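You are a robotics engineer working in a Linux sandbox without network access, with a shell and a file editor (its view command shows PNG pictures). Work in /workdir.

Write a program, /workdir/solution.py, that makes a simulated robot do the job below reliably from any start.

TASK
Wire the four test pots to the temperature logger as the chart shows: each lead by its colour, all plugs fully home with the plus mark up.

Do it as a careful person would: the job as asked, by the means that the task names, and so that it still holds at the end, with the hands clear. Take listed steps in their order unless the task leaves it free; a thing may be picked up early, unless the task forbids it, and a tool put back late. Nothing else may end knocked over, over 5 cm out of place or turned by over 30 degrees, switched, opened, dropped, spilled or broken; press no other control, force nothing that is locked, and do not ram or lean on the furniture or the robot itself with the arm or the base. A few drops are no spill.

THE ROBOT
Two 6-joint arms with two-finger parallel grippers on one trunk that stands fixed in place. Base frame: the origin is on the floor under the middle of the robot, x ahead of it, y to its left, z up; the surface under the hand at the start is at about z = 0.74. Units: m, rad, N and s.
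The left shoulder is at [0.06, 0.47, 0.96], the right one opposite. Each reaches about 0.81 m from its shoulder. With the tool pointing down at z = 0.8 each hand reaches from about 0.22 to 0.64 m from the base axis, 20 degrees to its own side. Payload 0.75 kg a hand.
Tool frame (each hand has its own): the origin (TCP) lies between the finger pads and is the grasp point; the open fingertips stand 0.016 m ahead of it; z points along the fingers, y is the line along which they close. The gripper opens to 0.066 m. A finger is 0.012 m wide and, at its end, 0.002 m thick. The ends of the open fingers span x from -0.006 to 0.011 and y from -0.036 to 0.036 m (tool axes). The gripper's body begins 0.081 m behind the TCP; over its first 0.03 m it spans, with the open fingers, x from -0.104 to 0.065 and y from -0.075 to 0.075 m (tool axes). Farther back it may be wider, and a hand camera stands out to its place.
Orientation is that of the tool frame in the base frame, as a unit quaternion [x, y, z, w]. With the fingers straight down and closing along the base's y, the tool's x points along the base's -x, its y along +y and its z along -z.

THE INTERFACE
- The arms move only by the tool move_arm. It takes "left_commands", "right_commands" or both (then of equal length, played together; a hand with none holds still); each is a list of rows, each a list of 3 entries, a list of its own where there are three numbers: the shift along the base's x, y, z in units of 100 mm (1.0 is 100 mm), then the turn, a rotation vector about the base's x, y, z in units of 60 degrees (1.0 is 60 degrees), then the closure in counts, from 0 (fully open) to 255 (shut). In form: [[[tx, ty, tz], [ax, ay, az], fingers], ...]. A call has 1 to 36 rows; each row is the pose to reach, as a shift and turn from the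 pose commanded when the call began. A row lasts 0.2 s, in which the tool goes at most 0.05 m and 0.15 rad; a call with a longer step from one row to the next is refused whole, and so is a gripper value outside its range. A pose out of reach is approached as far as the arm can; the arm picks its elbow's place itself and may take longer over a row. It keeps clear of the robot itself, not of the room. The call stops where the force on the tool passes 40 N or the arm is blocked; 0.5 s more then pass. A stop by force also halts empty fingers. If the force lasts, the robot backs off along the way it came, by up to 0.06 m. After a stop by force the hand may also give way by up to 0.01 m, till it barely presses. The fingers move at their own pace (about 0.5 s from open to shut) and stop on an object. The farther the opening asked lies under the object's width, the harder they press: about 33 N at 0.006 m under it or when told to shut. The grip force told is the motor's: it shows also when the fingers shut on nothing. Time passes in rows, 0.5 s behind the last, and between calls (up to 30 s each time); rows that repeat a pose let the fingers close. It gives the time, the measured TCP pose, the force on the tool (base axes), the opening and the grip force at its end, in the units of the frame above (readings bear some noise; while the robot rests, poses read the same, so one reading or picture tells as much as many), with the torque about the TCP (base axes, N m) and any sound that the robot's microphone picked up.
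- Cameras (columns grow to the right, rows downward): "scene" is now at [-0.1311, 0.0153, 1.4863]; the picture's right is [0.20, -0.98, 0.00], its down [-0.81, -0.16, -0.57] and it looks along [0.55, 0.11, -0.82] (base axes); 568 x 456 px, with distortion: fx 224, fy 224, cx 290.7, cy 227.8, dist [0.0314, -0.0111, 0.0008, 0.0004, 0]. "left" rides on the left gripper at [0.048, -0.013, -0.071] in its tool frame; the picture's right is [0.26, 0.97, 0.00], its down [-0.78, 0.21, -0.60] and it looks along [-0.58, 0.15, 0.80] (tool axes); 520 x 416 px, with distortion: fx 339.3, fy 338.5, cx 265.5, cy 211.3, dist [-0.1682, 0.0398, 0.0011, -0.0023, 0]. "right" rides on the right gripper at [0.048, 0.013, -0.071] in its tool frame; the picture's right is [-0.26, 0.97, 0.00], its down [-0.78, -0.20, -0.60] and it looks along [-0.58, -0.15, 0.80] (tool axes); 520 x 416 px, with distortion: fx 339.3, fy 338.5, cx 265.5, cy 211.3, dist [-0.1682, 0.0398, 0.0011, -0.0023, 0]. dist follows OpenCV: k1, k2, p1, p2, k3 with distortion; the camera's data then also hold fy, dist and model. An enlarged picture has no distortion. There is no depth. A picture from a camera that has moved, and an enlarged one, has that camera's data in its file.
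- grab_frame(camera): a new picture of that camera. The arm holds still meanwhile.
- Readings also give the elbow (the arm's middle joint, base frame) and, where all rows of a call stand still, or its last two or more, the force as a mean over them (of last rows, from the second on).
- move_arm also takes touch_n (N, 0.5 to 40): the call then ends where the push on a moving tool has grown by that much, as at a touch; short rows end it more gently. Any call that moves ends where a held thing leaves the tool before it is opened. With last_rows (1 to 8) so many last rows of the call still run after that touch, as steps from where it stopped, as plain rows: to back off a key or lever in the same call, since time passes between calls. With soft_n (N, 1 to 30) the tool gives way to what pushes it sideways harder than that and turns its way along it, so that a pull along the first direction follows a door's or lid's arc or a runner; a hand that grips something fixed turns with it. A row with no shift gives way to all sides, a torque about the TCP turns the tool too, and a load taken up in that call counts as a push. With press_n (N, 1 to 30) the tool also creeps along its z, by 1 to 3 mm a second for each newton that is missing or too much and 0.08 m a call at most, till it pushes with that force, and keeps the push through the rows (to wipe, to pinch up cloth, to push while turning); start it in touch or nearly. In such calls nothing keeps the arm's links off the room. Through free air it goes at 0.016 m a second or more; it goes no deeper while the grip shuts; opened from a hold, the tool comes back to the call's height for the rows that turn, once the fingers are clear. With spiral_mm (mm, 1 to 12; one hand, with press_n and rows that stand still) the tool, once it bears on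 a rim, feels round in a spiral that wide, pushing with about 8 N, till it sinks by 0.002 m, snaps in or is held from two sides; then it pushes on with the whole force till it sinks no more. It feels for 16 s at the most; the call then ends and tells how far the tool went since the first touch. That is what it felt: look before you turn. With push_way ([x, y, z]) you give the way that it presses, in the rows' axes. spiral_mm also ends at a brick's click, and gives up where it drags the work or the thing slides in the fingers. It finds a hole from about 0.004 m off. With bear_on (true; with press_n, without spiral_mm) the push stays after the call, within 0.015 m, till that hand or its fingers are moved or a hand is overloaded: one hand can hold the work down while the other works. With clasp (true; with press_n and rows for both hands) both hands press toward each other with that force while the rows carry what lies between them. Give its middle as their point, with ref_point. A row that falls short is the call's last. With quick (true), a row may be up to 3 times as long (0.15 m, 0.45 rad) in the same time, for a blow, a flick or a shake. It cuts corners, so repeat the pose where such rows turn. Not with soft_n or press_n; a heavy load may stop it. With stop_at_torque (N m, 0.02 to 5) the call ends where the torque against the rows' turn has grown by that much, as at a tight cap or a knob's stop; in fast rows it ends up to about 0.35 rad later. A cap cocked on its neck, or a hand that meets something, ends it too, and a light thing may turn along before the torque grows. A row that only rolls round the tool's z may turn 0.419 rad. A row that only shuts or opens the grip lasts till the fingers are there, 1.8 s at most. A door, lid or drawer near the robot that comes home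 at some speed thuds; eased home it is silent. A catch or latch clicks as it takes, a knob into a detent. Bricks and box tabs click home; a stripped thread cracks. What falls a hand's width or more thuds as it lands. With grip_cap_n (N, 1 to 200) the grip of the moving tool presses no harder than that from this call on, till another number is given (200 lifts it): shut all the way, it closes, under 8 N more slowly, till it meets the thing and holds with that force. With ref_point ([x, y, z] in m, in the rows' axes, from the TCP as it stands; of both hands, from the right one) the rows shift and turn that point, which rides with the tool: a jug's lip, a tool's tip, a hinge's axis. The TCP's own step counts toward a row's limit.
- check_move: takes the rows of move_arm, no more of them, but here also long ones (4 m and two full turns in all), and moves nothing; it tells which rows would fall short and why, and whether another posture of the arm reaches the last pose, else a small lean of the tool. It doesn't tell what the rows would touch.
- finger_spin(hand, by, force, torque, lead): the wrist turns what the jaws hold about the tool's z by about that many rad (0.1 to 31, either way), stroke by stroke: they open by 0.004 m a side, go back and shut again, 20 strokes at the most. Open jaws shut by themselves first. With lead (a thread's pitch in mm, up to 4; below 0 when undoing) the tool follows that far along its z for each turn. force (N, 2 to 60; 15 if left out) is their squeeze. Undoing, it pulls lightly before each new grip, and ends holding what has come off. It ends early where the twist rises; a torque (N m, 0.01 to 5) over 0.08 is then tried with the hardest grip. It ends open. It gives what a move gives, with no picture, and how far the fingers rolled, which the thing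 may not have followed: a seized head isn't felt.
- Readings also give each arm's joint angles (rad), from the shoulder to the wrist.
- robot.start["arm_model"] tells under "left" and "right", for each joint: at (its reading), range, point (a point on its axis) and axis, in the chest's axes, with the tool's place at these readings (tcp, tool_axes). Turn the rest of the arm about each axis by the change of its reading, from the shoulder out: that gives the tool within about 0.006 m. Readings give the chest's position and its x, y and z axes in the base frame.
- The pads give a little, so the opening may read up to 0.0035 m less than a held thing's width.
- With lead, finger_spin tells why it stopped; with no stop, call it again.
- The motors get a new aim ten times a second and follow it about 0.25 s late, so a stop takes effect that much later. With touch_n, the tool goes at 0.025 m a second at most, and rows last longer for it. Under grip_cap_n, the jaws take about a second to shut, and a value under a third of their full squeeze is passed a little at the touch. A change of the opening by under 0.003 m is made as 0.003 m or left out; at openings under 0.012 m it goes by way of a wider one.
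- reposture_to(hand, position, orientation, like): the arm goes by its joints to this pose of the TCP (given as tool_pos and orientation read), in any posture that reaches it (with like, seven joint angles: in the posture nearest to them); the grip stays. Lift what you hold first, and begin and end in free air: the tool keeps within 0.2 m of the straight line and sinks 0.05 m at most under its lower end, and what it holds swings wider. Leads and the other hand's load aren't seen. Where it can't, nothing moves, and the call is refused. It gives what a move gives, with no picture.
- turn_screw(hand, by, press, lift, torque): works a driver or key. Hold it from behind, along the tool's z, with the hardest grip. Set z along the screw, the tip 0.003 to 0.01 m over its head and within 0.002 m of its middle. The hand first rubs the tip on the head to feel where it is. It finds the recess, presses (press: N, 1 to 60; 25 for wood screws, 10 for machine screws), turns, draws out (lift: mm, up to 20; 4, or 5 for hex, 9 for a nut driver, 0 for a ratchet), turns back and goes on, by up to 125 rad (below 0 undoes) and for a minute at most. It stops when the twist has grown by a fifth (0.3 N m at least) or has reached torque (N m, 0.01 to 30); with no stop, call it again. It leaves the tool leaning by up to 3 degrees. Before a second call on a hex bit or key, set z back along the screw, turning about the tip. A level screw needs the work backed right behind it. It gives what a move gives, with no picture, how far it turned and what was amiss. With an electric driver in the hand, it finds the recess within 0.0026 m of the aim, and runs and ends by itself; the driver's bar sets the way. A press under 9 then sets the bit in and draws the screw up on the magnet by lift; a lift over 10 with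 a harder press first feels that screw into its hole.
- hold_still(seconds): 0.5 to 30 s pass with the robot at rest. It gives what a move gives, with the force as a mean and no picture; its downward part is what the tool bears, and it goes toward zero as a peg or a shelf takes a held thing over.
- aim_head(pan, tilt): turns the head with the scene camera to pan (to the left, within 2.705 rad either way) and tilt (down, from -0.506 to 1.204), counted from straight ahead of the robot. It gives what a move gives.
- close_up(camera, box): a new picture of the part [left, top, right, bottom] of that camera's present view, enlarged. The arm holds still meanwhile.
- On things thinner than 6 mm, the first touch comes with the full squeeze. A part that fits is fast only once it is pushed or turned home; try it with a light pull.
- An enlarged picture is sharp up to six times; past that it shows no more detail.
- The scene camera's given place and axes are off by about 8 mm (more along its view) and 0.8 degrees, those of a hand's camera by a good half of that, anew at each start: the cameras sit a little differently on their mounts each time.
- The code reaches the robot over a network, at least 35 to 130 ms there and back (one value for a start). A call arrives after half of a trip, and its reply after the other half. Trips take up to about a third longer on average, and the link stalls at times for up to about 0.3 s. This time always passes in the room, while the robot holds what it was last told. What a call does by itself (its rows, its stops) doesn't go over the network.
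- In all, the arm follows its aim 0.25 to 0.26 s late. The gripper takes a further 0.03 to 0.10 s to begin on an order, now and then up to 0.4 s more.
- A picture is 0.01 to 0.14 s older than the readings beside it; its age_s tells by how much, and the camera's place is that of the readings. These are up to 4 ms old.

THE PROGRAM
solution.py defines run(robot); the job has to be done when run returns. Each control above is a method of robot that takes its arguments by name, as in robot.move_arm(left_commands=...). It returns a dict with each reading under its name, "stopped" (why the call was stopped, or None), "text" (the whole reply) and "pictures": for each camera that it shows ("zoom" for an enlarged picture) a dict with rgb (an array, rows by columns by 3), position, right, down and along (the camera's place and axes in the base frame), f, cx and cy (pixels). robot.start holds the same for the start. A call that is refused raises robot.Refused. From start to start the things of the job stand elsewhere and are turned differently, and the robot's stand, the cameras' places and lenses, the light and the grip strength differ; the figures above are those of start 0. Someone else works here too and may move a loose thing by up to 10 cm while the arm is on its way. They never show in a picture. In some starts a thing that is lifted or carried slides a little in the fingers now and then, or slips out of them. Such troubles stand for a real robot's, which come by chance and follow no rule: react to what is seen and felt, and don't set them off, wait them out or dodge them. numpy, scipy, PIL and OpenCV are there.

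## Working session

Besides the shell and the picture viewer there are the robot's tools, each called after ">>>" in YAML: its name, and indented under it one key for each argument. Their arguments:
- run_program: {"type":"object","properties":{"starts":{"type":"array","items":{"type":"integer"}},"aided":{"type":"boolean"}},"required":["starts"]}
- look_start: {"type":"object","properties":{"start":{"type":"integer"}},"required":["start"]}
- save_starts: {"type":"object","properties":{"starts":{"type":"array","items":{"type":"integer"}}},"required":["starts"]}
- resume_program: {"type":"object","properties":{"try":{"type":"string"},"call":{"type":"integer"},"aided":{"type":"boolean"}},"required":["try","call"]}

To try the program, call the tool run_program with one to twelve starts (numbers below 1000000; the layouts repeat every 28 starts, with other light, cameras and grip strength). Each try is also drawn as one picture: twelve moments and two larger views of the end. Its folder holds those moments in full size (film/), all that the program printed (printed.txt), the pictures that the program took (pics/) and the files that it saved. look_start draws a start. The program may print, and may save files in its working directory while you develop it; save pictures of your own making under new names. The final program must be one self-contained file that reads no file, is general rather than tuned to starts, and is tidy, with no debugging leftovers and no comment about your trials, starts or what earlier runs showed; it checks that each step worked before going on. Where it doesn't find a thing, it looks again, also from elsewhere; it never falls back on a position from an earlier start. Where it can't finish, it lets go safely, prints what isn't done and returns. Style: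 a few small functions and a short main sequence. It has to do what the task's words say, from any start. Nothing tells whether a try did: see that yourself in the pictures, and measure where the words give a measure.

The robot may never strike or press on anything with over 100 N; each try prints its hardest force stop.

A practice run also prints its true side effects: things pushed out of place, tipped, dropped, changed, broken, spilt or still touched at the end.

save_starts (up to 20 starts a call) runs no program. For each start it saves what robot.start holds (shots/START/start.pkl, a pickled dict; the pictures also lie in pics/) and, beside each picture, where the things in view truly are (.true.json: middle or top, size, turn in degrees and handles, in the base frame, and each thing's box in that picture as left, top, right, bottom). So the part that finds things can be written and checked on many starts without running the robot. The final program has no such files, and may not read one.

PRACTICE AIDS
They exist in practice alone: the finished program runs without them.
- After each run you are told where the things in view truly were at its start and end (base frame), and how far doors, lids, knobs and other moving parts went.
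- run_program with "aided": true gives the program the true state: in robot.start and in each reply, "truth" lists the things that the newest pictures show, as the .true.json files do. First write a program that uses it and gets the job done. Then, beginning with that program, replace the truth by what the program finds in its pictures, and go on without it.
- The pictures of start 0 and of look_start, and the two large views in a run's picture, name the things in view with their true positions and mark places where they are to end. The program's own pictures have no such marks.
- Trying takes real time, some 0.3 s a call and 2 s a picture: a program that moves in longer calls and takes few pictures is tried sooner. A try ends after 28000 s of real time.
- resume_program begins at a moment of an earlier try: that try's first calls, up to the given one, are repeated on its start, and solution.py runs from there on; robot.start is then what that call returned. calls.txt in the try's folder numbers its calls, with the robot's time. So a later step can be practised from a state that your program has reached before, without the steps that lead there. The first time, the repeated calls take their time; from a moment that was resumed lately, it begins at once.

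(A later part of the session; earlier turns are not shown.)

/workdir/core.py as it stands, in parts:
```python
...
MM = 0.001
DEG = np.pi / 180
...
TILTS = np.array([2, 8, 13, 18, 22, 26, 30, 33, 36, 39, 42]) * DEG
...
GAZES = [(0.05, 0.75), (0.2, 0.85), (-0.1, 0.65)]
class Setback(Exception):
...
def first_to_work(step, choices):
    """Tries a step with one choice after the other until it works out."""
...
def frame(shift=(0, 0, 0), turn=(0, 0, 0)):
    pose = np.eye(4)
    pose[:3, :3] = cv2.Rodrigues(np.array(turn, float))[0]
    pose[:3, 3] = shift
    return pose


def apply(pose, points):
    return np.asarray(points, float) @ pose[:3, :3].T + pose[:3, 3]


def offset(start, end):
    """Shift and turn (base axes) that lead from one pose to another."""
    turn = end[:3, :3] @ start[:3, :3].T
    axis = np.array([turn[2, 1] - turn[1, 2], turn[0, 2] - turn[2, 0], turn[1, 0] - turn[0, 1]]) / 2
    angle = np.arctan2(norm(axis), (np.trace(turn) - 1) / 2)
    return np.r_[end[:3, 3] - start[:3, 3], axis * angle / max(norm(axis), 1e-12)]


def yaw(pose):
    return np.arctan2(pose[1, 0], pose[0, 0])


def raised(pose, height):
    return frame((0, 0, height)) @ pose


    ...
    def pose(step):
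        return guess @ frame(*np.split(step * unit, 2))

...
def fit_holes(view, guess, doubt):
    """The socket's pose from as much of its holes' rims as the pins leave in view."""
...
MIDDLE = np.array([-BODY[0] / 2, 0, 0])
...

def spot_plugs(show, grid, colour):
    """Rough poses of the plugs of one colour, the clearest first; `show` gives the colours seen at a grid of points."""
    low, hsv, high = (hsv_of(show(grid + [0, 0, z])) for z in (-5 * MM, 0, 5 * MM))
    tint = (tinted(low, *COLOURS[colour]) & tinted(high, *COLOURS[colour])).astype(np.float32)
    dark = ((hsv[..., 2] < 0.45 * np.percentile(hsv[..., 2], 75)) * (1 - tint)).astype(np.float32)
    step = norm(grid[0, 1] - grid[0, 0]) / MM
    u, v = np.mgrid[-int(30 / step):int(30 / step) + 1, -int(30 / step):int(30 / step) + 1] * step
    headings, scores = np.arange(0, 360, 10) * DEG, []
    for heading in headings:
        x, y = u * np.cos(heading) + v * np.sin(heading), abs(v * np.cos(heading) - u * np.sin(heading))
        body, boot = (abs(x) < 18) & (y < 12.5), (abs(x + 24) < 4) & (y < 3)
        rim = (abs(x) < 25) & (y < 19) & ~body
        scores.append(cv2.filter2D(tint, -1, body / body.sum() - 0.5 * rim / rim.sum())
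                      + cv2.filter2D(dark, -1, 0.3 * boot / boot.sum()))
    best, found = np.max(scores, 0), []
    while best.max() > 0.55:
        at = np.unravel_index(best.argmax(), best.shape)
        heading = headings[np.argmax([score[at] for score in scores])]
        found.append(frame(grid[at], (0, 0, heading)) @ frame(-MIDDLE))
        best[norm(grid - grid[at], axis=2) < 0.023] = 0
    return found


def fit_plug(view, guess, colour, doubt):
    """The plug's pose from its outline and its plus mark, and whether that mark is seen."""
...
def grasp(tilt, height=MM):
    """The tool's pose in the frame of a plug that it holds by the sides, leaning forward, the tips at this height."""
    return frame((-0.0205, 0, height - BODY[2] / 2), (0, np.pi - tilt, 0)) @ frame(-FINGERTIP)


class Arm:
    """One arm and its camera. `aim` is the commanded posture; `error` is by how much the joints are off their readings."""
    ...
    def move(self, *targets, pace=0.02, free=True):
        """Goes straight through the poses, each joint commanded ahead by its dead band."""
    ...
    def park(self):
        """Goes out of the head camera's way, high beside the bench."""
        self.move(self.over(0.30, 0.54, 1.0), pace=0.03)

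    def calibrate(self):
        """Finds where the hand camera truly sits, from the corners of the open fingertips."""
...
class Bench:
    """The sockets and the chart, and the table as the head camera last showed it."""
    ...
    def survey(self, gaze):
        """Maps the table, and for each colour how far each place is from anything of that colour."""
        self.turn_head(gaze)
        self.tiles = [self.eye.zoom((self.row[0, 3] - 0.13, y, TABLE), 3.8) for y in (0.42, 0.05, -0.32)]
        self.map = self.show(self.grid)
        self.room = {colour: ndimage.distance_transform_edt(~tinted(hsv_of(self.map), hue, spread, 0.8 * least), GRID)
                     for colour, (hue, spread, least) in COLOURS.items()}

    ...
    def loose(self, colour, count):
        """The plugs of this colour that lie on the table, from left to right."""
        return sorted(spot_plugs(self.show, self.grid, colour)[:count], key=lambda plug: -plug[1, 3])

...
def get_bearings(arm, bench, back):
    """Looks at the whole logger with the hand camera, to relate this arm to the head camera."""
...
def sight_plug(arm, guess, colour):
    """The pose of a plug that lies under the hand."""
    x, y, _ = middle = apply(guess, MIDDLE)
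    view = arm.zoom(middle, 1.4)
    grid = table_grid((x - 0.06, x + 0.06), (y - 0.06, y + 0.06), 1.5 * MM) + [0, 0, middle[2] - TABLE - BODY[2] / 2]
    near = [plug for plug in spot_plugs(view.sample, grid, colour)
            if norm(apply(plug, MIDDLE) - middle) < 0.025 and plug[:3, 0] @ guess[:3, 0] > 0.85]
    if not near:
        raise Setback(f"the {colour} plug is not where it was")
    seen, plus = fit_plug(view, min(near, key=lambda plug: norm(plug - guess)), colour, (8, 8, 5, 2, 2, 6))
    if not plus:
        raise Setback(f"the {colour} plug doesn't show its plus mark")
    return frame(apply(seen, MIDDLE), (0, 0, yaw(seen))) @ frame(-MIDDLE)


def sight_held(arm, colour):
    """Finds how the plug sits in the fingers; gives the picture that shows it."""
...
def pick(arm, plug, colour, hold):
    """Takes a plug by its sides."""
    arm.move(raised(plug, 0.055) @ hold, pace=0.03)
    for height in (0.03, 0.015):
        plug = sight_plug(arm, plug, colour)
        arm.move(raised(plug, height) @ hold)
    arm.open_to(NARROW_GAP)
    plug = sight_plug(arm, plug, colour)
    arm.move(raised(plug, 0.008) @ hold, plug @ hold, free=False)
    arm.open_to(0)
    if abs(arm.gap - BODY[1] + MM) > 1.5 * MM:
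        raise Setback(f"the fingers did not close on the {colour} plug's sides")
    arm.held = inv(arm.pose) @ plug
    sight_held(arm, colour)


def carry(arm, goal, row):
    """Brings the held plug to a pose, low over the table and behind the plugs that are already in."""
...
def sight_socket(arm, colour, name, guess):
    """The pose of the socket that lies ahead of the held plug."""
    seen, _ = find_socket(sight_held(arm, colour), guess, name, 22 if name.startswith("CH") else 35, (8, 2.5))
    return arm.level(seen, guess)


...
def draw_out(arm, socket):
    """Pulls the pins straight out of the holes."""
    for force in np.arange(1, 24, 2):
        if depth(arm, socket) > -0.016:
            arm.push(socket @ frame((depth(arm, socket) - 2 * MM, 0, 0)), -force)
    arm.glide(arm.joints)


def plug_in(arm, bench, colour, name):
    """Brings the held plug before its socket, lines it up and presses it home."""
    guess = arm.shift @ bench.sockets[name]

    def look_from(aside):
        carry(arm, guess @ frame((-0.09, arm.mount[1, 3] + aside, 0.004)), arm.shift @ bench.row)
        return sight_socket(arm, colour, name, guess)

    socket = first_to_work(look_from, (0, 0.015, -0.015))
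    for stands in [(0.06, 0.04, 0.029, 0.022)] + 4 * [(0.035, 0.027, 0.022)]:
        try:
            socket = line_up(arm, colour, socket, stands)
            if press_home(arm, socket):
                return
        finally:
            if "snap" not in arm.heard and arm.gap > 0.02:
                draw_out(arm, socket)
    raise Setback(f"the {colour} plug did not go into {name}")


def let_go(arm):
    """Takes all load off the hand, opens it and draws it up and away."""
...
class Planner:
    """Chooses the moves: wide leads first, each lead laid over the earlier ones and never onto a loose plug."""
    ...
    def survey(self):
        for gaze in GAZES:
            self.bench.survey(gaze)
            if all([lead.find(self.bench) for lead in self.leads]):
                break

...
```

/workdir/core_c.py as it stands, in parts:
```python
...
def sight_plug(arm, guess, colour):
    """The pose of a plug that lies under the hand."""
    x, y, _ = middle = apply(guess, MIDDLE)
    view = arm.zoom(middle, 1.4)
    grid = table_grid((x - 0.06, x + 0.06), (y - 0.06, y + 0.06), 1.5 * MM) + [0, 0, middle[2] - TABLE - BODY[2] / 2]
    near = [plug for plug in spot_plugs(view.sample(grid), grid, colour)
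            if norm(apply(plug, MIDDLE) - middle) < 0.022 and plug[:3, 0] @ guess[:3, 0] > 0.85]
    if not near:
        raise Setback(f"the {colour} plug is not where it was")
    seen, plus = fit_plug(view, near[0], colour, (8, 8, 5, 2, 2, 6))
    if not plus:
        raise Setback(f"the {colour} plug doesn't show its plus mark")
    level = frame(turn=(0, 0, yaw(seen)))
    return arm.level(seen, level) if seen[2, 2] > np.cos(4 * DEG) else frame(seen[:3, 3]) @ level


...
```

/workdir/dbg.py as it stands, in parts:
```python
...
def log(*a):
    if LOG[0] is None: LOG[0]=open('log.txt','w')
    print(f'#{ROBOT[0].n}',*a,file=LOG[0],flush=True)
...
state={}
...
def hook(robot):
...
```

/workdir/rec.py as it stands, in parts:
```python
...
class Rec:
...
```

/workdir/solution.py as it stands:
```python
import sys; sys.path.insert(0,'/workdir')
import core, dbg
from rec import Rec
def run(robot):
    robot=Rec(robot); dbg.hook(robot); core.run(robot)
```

View /tmp/m.png

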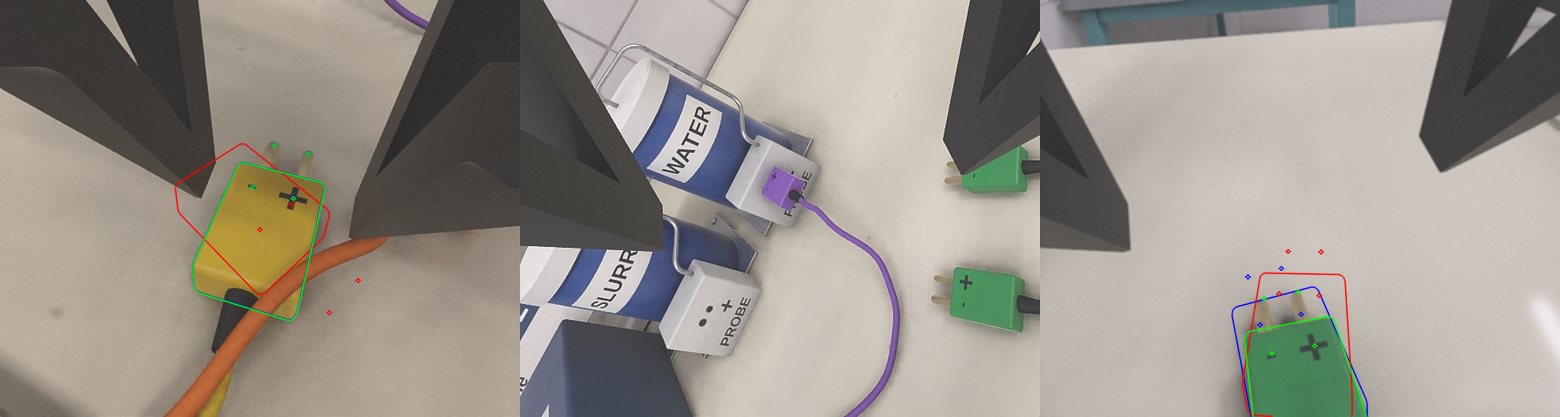

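```bash
cd /workdir && python3 - <<'E'
s=open('core.py').read()
s=s.replace('''def spot_plugs(show, grid, colour):''','''def spot_plugs(show, grid, colour, headings):''')
s=s.replace("    headings, scores = np.arange(0, 360, 10) * DEG, []\n","    scores = []\n")
s=s.replace('''    near = [plug for plug in spot_plugs(view.sample, grid, colour)
            if norm(apply(plug, MIDDLE) - middle) < 0.025 and plug[:3, 0] @ guess[:3, 0] > 0.85]
''','''    near = [plug for plug in spot_plugs(view.sample, grid, colour, yaw(guess) + np.arange(-15, 16, 5) * DEG)
            if norm(apply(plug, MIDDLE) - middle) < 0.025]
''')
s=s.replace("fit_plug(view, min(near, key=lambda plug: norm(plug - guess)), colour,","fit_plug(view, near[0], colour,")
s=s.replace("spot_plugs(self.show, self.grid, colour)[:count]","spot_plugs(self.show, self.grid, colour, np.arange(0, 360, 10) * DEG)[:count]")
s=s.replace("    arm.move(raised(plug, 0.055) @ hold, pace=0.03)","    arm.move(plug @ frame((-0.01, 0, 0.05)) @ hold, pace=0.03)")
s=s.replace('''    def look_from(aside):
        carry(arm, guess @ frame((-0.09, arm.mount[1, 3] + aside, 0.004)), arm.shift @ bench.row)''','''    def look_from(aside):
        carry(arm, guess @ frame((-0.09, arm.mount[1, 3], -0.004)) @ frame(aside), arm.shift @ bench.row)''')
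s=s.replace("first_to_work(look_from, (0, 0.015, -0.015))","first_to_work(look_from, np.array([(0, 0, 0), (0, 0, -12), (0, 15, -12), (0, -15, -12)]) * MM)")
open('core.py','w').write(s)
E
cat > exp1.py <<'E'
import sys,os,re; sys.path.insert(0,'/workdir')
import core, dbg
from core import *
from rec import Rec
from dbg import log,show
CASES=[('yellow',1,'CH 3'),('yellow',0,'pot 1'),('yellow',0,'pot 2'),('yellow',1,'CH 1'),('purple',0,'CH 2'),('purple',0,'CH 4'),('purple',1,'pot 3'),('purple',1,'pot 4')]
def where(arm,socket): return (inv(socket)@arm.pose@arm.held)[:3,3]
def run(robot):
    robot=Rec(robot); dbg.hook(robot)
    k=int(round(robot.start['pictures']['left']['f']*1000+robot.start['pictures']['scene']['position'][0]*1e5))
    rng=np.random.default_rng(abs(k))
    os.makedirs('/workdir/claims',exist_ok=True)
    for i in range(99):
        try: os.close(os.open(f'/workdir/claims/{i}',os.O_CREAT|os.O_EXCL)); break
        except FileExistsError: pass
    colour,end,name=CASES[i%8]
    arms=[Arm(robot,s) for s in ('left','right')]
    for arm in arms: arm.park(); arm.calibrate()
    bench=first_to_work(lambda g:Bench(robot,g),GAZES)
    for arm in arms:
        first_to_work(lambda back: get_bearings(arm, bench, back), (0.125, 0.15, 0.11)); arm.park()
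    P=Planner(arms,bench); P.survey()
    lead=[l for l in P.leads if l.colour==colour][0]
    ways=P.ways(lead,end,bench.sockets[name]); side,tilt=np.unravel_index(ways.argmin(),ways.shape); arm=arms[side]
    log('CASE',name,arm.side)
    pick(arm,arm.shift@lead.ends[end],colour,grasp(TILTS[tilt]))
    guess=arm.shift@bench.sockets[name]
    def look_from(aside):
        carry(arm, guess @ frame((-0.09, arm.mount[1, 3], -0.004)) @ frame(aside), arm.shift @ bench.row)
        return sight_socket(arm, colour, name, guess)
    socket=first_to_work(look_from, np.array([(0, 0, 0), (0, 0, -12), (0, 15, -12), (0, -15, -12)]) * MM)
    go=lambda *ps,**k: arm.move(*(socket@frame(p)@inv(arm.held) for p in ps),**k)
    stands=(0.06,0.04,0.029,0.022)
    for trial in range(24):
        for stand in stands:
            go((-stand,0,0),pace=0.005); view=sight_held(arm,colour)
            with contextlib.suppress(Setback): socket=fit_holes(view,socket,(2,0.1))
        stands=(0.033,0.023); dbg.state['s']=socket
        a=rng.uniform(0,7); off=(trial%2)*0.8*MM*np.array([np.cos(a),np.sin(a)])
        go((-0.016,*off),(-0.009,*off),pace=0.002,free=False)
        kind='ABC'[(trial//2)%3]; h=where(arm,socket); held=offset(np.eye(4),dbg.state['hold']@arm.held)
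        log('TRIAL',name,kind,'off',off*1000,'at',h*1000,arm.force,'pitch',round(held[4]/DEG,1))
        for n in range(5):
            if h[0]>-0.0113: break
            way=-h[1:]/norm(h[1:])
            if kind=='A': go((h[0]+2*MM,*way*1.2*MM),pace=0.002,free=False)
            if kind=='B': go((h[0]+4*MM,*way*1.2*MM),pace=0.002,free=False)
            if kind=='C': go((h[0]-1.5*MM,0,0),(h[0]+4*MM,*way*0.6*MM),pace=0.002,free=False)
            h=where(arm,socket); log('NUDGE',n,h*1000,arm.force)
        if 'snap' in arm.heard: break
        draw_out(arm,socket)
    let_go(arm)
E
rm -rf claims; cp exp1.py solution.py
```

```text
(no output)
```

>>> run_program:
  starts: [78,106,134,162,190,218,246,274]

```text
start 78: the program crashed; ended at 59 s after 41 calls; force stops 0; side effects: yellow lead a is still touched; picture: runs/021_start78/film.png
truly, at the start (base frame, m): yellow lead middle [0.313, 0.22, 0.742]; yellow plug middle [0.424, 0.208, 0.746], turned -115.0 degrees; yellow plug middle [0.395, 0.144, 0.746], turned -115.0 degrees; green lead middle [0.34, -0.273, 0.742]; green plug middle [0.427, -0.204, 0.746], turned -70.0 degrees; green plug middle [0.451, -0.27, 0.746], turned -70.0 degrees; orange lead middle [0.327, 0.428, 0.742]; orange plug middle [0.439, 0.437, 0.746], turned -104.0 degrees; orange plug middle [0.422, 0.369, 0.746], turned -104.0 degrees; purple lead middle [0.341, -0.056, 0.742]; purple plug middle [0.453, -0.063, 0.746], turned -112.0 degrees; purple plug middle [0.427, -0.128, 0.746], turned -112.0 degrees
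truly, at the end (base frame, m): yellow lead middle [0.347, 0.282, 0.749]; yellow plug middle [0.504, 0.341, 0.779], turned -91.0 degrees; yellow plug middle [0.395, 0.145, 0.746], turned -131.0 degrees; green lead middle [0.34, -0.273, 0.742]; green plug middle [0.427, -0.204, 0.746], turned -70.0 degrees; green plug middle [0.451, -0.27, 0.746], turned -70.0 degrees; orange lead middle [0.327, 0.428, 0.742]; orange plug middle [0.439, 0.437, 0.746], turned -104.0 degrees; orange plug middle [0.422, 0.369, 0.746], turned -104.0 degrees; purple lead middle [0.341, -0.056, 0.742]; purple plug middle [0.453, -0.063, 0.746], turned -112.0 degrees; purple plug middle [0.427, -0.128, 0.746], turned -112.0 degrees; wiring chart middle [0.812, 0.015, 0.903], turned -93.0 degrees
Traceback (most recent call last):
  File "solution.py", line 41, in run
    kind='ABC'[(trial//2)%3]; h=where(arm,socket); held=offset(np.eye(4),dbg.state['hold']@arm.held)
                                                                         ~~~~~~~~~^^^^^^^^
KeyError: 'hold'

start 106: the program crashed; ended at 60 s after 41 calls; force stops 0; side effects: yellow lead b is still touched; picture: runs/021_start106/film.png
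truly, at the start (base frame, m): yellow lead middle [0.313, 0.22, 0.742]; yellow plug middle [0.424, 0.208, 0.746], turned -115.0 degrees; yellow plug middle [0.395, 0.144, 0.746], turned -115.0 degrees; green lead middle [0.34, -0.273, 0.742]; green plug middle [0.427, -0.204, 0.746], turned -70.0 degrees; green plug middle [0.451, -0.27, 0.746], turned -70.0 degrees; orange lead middle [0.327, 0.428, 0.742]; orange plug middle [0.439, 0.437, 0.746], turned -104.0 degrees; orange plug middle [0.422, 0.369, 0.746], turned -104.0 degrees; purple lead middle [0.341, -0.056, 0.742]; purple plug middle [0.453, -0.063, 0.746], turned -112.0 degrees; purple plug middle [0.427, -0.128, 0.746], turned -112.0 degrees
truly, at the end (base frame, m): yellow lead middle [0.356, 0.165, 0.749]; yellow plug middle [0.424, 0.207, 0.746], turned -104.0 degrees; yellow plug middle [0.499, 0.105, 0.779], turned -90.0 degrees; green lead middle [0.34, -0.273, 0.742]; green plug middle [0.427, -0.204, 0.746], turned -70.0 degrees; green plug middle [0.451, -0.27, 0.746], turned -70.0 degrees; orange lead middle [0.327, 0.428, 0.742]; orange plug middle [0.439, 0.437, 0.746], turned -104.0 degrees; orange plug middle [0.422, 0.369, 0.746], turned -104.0 degrees; purple lead middle [0.341, -0.056, 0.742]; purple plug middle [0.453, -0.063, 0.746], turned -112.0 degrees; purple plug middle [0.427, -0.128, 0.746], turned -112.0 degrees; wiring chart middle [0.812, 0.015, 0.903], turned -93.0 degrees
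Traceback (most recent call last):
  File "solution.py", line 41, in run
    kind='ABC'[(trial//2)%3]; h=where(arm,socket); held=offset(np.eye(4),dbg.state['hold']@arm.held)
                                                                         ~~~~~~~~~^^^^^^^^
KeyError: 'hold'

start 134: the program crashed; ended at 64 s after 41 calls; force stops 0; side effects: purple lead a is still touched; picture: runs/021_start134/film.png
truly, at the start (base frame, m): yellow lead middle [0.313, 0.22, 0.742]; yellow plug middle [0.424, 0.208, 0.746], turned -115.0 degrees; yellow plug middle [0.395, 0.144, 0.746], turned -115.0 degrees; green lead middle [0.34, -0.273, 0.742]; green plug middle [0.427, -0.204, 0.746], turned -70.0 degrees; green plug middle [0.451, -0.27, 0.746], turned -70.0 degrees; orange lead middle [0.328, 0.428, 0.742]; orange plug middle [0.439, 0.437, 0.746], turned -104.0 degrees; orange plug middle [0.422, 0.369, 0.746], turned -104.0 degrees; purple lead middle [0.341, -0.056, 0.742]; purple plug middle [0.453, -0.063, 0.746], turned -112.0 degrees; purple plug middle [0.427, -0.128, 0.746], turned -112.0 degrees
truly, at the end (base frame, m): yellow lead middle [0.313, 0.22, 0.742]; yellow plug middle [0.424, 0.208, 0.746], turned -115.0 degrees; yellow plug middle [0.395, 0.144, 0.746], turned -115.0 degrees; green lead middle [0.34, -0.273, 0.742]; green plug middle [0.427, -0.204, 0.746], turned -70.0 degrees; green plug middle [0.451, -0.27, 0.746], turned -70.0 degrees; orange lead middle [0.328, 0.428, 0.742]; orange plug middle [0.439, 0.437, 0.746], turned -104.0 degrees; orange plug middle [0.422, 0.369, 0.746], turned -104.0 degrees; purple lead middle [0.354, -0.013, 0.748]; purple plug middle [0.498, 0.051, 0.776], turned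 -90.0 degrees; purple plug middle [0.427, -0.128, 0.746], turned -116.0 degrees; wiring chart middle [0.812, 0.014, 0.903], turned -93.0 degrees
Traceback (most recent call last):
  File "solution.py", line 41, in run
    kind='ABC'[(trial//2)%3]; h=where(arm,socket); held=offset(np.eye(4),dbg.state['hold']@arm.held)
                                                                         ~~~~~~~~~^^^^^^^^
KeyError: 'hold'

start 162: the program crashed; ended at 59 s after 41 calls; force stops 0; side effects: purple lead b is still touched; picture: runs/021_start162/film.png
truly, at the start (base frame, m): yellow lead middle [0.313, 0.22, 0.742]; yellow plug middle [0.424, 0.208, 0.746], turned -115.0 degrees; yellow plug middle [0.395, 0.144, 0.746], turned -115.0 degrees; green lead middle [0.34, -0.273, 0.742]; green plug middle [0.427, -0.204, 0.746], turned -70.0 degrees; green plug middle [0.451, -0.27, 0.746], turned -70.0 degrees; orange lead middle [0.328, 0.428, 0.742]; orange plug middle [0.439, 0.437, 0.746], turned -104.0 degrees; orange plug middle [0.422, 0.369, 0.746], turned -104.0 degrees; purple lead middle [0.341, -0.056, 0.742]; purple plug middle [0.453, -0.063, 0.746], turned -112.0 degrees; purple plug middle [0.427, -0.128, 0.746], turned -112.0 degrees
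truly, at the end (base frame, m): yellow lead middle [0.313, 0.22, 0.742]; yellow plug middle [0.424, 0.208, 0.746], turned -115.0 degrees; yellow plug middle [0.395, 0.144, 0.746], turned -115.0 degrees; green lead middle [0.34, -0.273, 0.742]; green plug middle [0.427, -0.204, 0.746], turned -70.0 degrees; green plug middle [0.451, -0.27, 0.746], turned -70.0 degrees; orange lead middle [0.328, 0.428, 0.742]; orange plug middle [0.439, 0.437, 0.746], turned -104.0 degrees; orange plug middle [0.422, 0.369, 0.746], turned -104.0 degrees; purple lead middle [0.374, -0.097, 0.749]; purple plug middle [0.453, -0.063, 0.746], turned -111.0 degrees; purple plug middle [0.502, -0.165, 0.78], turned -90.0 degrees; wiring chart middle [0.812, 0.014, 0.903], turned -93.0 degrees
Traceback (most recent call last):
  File "solution.py", line 41, in run
    kind='ABC'[(trial//2)%3]; h=where(arm,socket); held=offset(np.eye(4),dbg.state['hold']@arm.held)
                                                                         ~~~~~~~~~^^^^^^^^
KeyError: 'hold'

start 190: the program crashed; ended at 62 s after 41 calls; force stops 0; side effects: yellow lead b is still touched; picture: runs/021_start190/film.png
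truly, at the start (base frame, m): yellow lead middle [0.313, 0.22, 0.742]; yellow plug middle [0.424, 0.208, 0.746], turned -115.0 degrees; yellow plug middle [0.395, 0.144, 0.746], turned -115.0 degrees; green lead middle [0.34, -0.273, 0.742]; green plug middle [0.427, -0.204, 0.746], turned -70.0 degrees; green plug middle [0.451, -0.27, 0.746], turned -70.0 degrees; orange lead middle [0.328, 0.428, 0.742]; orange plug middle [0.439, 0.437, 0.746], turned -104.0 degrees; orange plug middle [0.422, 0.369, 0.746], turned -104.0 degrees; purple lead middle [0.341, -0.056, 0.742]; purple plug middle [0.453, -0.063, 0.746], turned -112.0 degrees; purple plug middle [0.427, -0.128, 0.746], turned -112.0 degrees
truly, at the end (base frame, m): yellow lead middle [0.356, 0.07, 0.75]; yellow plug middle [0.425, 0.201, 0.746], turned -52.0 degrees; yellow plug middle [0.498, 0.003, 0.78], turned -89.0 degrees; green lead middle [0.34, -0.273, 0.742]; green plug middle [0.427, -0.204, 0.746], turned -70.0 degrees; green plug middle [0.451, -0.27, 0.746], turned -70.0 degrees; orange lead middle [0.328, 0.428, 0.742]; orange plug middle [0.439, 0.437, 0.746], turned -104.0 degrees; orange plug middle [0.422, 0.369, 0.746], turned -104.0 degrees; purple lead middle [0.341, -0.056, 0.742]; purple plug middle [0.453, -0.063, 0.746], turned -112.0 degrees; purple plug middle [0.427, -0.128, 0.746], turned -112.0 degrees; wiring chart middle [0.812, 0.014, 0.903], turned -93.0 degrees
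Traceback (most recent call last):
  File "solution.py", line 41, in run
    kind='ABC'[(trial//2)%3]; h=where(arm,socket); held=offset(np.eye(4),dbg.state['hold']@arm.held)
                                                                         ~~~~~~~~~^^^^^^^^
KeyError: 'hold'

start 218: the program crashed; ended at 59 s after 41 calls; force stops 0; side effects: yellow lead a is still touched; picture: runs/021_start218/film.png
truly, at the start (base frame, m): yellow lead middle [0.313, 0.22, 0.742]; yellow plug middle [0.424, 0.208, 0.746], turned -115.0 degrees; yellow plug middle [0.395, 0.144, 0.746], turned -115.0 degrees; green lead middle [0.34, -0.273, 0.742]; green plug middle [0.427, -0.204, 0.746], turned -70.0 degrees; green plug middle [0.451, -0.27, 0.746], turned -70.0 degrees; orange lead middle [0.328, 0.428, 0.742]; orange plug middle [0.439, 0.437, 0.746], turned -104.0 degrees; orange plug middle [0.422, 0.369, 0.746], turned -104.0 degrees; purple lead middle [0.341, -0.056, 0.742]; purple plug middle [0.453, -0.063, 0.746], turned -112.0 degrees; purple plug middle [0.427, -0.128, 0.746], turned -112.0 degrees
truly, at the end (base frame, m): yellow lead middle [0.344, 0.215, 0.749]; yellow plug middle [0.502, 0.225, 0.78], turned -91.0 degrees; yellow plug middle [0.395, 0.144, 0.746], turned -115.0 degrees; green lead middle [0.34, -0.273, 0.742]; green plug middle [0.427, -0.204, 0.746], turned -70.0 degrees; green plug middle [0.451, -0.27, 0.746], turned -70.0 degrees; orange lead middle [0.328, 0.428, 0.742]; orange plug middle [0.439, 0.437, 0.746], turned -104.0 degrees; orange plug middle [0.422, 0.369, 0.746], turned -104.0 degrees; purple lead middle [0.341, -0.056, 0.742]; purple plug middle [0.453, -0.063, 0.746], turned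 -112.0 degrees; purple plug middle [0.427, -0.128, 0.746], turned -112.0 degrees; wiring chart middle [0.812, 0.014, 0.903], turned -93.0 degrees
Traceback (most recent call last):
  File "solution.py", line 41, in run
    kind='ABC'[(trial//2)%3]; h=where(arm,socket); held=offset(np.eye(4),dbg.state['hold']@arm.held)
                                                                         ~~~~~~~~~^^^^^^^^
KeyError: 'hold'

start 246: the program crashed; ended at 61 s after 41 calls; force stops 0; side effects: purple lead a is still touched; picture: runs/021_start246/film.png
truly, at the start (base frame, m): yellow lead middle [0.313, 0.22, 0.742]; yellow plug middle [0.424, 0.208, 0.746], turned -115.0 degrees; yellow plug middle [0.395, 0.144, 0.746], turned -115.0 degrees; green lead middle [0.34, -0.273, 0.742]; green plug middle [0.427, -0.204, 0.746], turned -70.0 degrees; green plug middle [0.451, -0.27, 0.746], turned -70.0 degrees; orange lead middle [0.327, 0.428, 0.742]; orange plug middle [0.439, 0.437, 0.746], turned -104.0 degrees; orange plug middle [0.422, 0.369, 0.746], turned -104.0 degrees; purple lead middle [0.341, -0.056, 0.742]; purple plug middle [0.453, -0.063, 0.746], turned -112.0 degrees; purple plug middle [0.427, -0.128, 0.746], turned -112.0 degrees
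truly, at the end (base frame, m): yellow lead middle [0.313, 0.22, 0.742]; yellow plug middle [0.424, 0.208, 0.746], turned -115.0 degrees; yellow plug middle [0.395, 0.144, 0.746], turned -115.0 degrees; green lead middle [0.34, -0.273, 0.742]; green plug middle [0.427, -0.204, 0.746], turned -70.0 degrees; green plug middle [0.451, -0.27, 0.746], turned -70.0 degrees; orange lead middle [0.327, 0.428, 0.742]; orange plug middle [0.439, 0.437, 0.746], turned -104.0 degrees; orange plug middle [0.422, 0.369, 0.746], turned -104.0 degrees; purple lead middle [0.358, -0.062, 0.75]; purple plug middle [0.501, -0.044, 0.781], turned -91.0 degrees; purple plug middle [0.427, -0.128, 0.746], turned -112.0 degrees; wiring chart middle [0.812, 0.015, 0.903], turned -93.0 degrees
Traceback (most recent call last):
  File "solution.py", line 41, in run
    kind='ABC'[(trial//2)%3]; h=where(arm,socket); held=offset(np.eye(4),dbg.state['hold']@arm.held)
                                                                         ~~~~~~~~~^^^^^^^^
KeyError: 'hold'

start 274: the program crashed; ended at 62 s after 41 calls; force stops 0; side effects: purple lead b is still touched; picture: runs/021_start274/film.png
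truly, at the start (base frame, m): yellow lead middle [0.313, 0.22, 0.742]; yellow plug middle [0.424, 0.208, 0.746], turned -115.0 degrees; yellow plug middle [0.395, 0.144, 0.746], turned -115.0 degrees; green lead middle [0.34, -0.273, 0.742]; green plug middle [0.427, -0.204, 0.746], turned -70.0 degrees; green plug middle [0.451, -0.27, 0.746], turned -70.0 degrees; orange lead middle [0.327, 0.428, 0.742]; orange plug middle [0.439, 0.437, 0.746], turned -104.0 degrees; orange plug middle [0.422, 0.369, 0.746], turned -104.0 degrees; purple lead middle [0.341, -0.056, 0.742]; purple plug middle [0.453, -0.063, 0.746], turned -112.0 degrees; purple plug middle [0.427, -0.128, 0.746], turned -112.0 degrees
truly, at the end (base frame, m): yellow lead middle [0.313, 0.22, 0.742]; yellow plug middle [0.424, 0.208, 0.746], turned -115.0 degrees; yellow plug middle [0.395, 0.144, 0.746], turned -115.0 degrees; green lead middle [0.34, -0.273, 0.742]; green plug middle [0.427, -0.204, 0.746], turned -70.0 degrees; green plug middle [0.451, -0.27, 0.746], turned -70.0 degrees; orange lead middle [0.327, 0.428, 0.742]; orange plug middle [0.439, 0.437, 0.746], turned -104.0 degrees; orange plug middle [0.422, 0.369, 0.746], turned -104.0 degrees; purple lead middle [0.371, -0.203, 0.75]; purple plug middle [0.453, -0.07, 0.746], turned -51.0 degrees; purple plug middle [0.503, -0.28, 0.78], turned -90.0 degrees; wiring chart middle [0.812, 0.015, 0.903], turned -93.0 degrees
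Traceback (most recent call last):
  File "solution.py", line 41, in run
    kind='ABC'[(trial//2)%3]; h=where(arm,socket); held=offset(np.eye(4),dbg.state['hold']@arm.held)
                                                                         ~~~~~~~~~^^^^^^^^
KeyError: 'hold'
```

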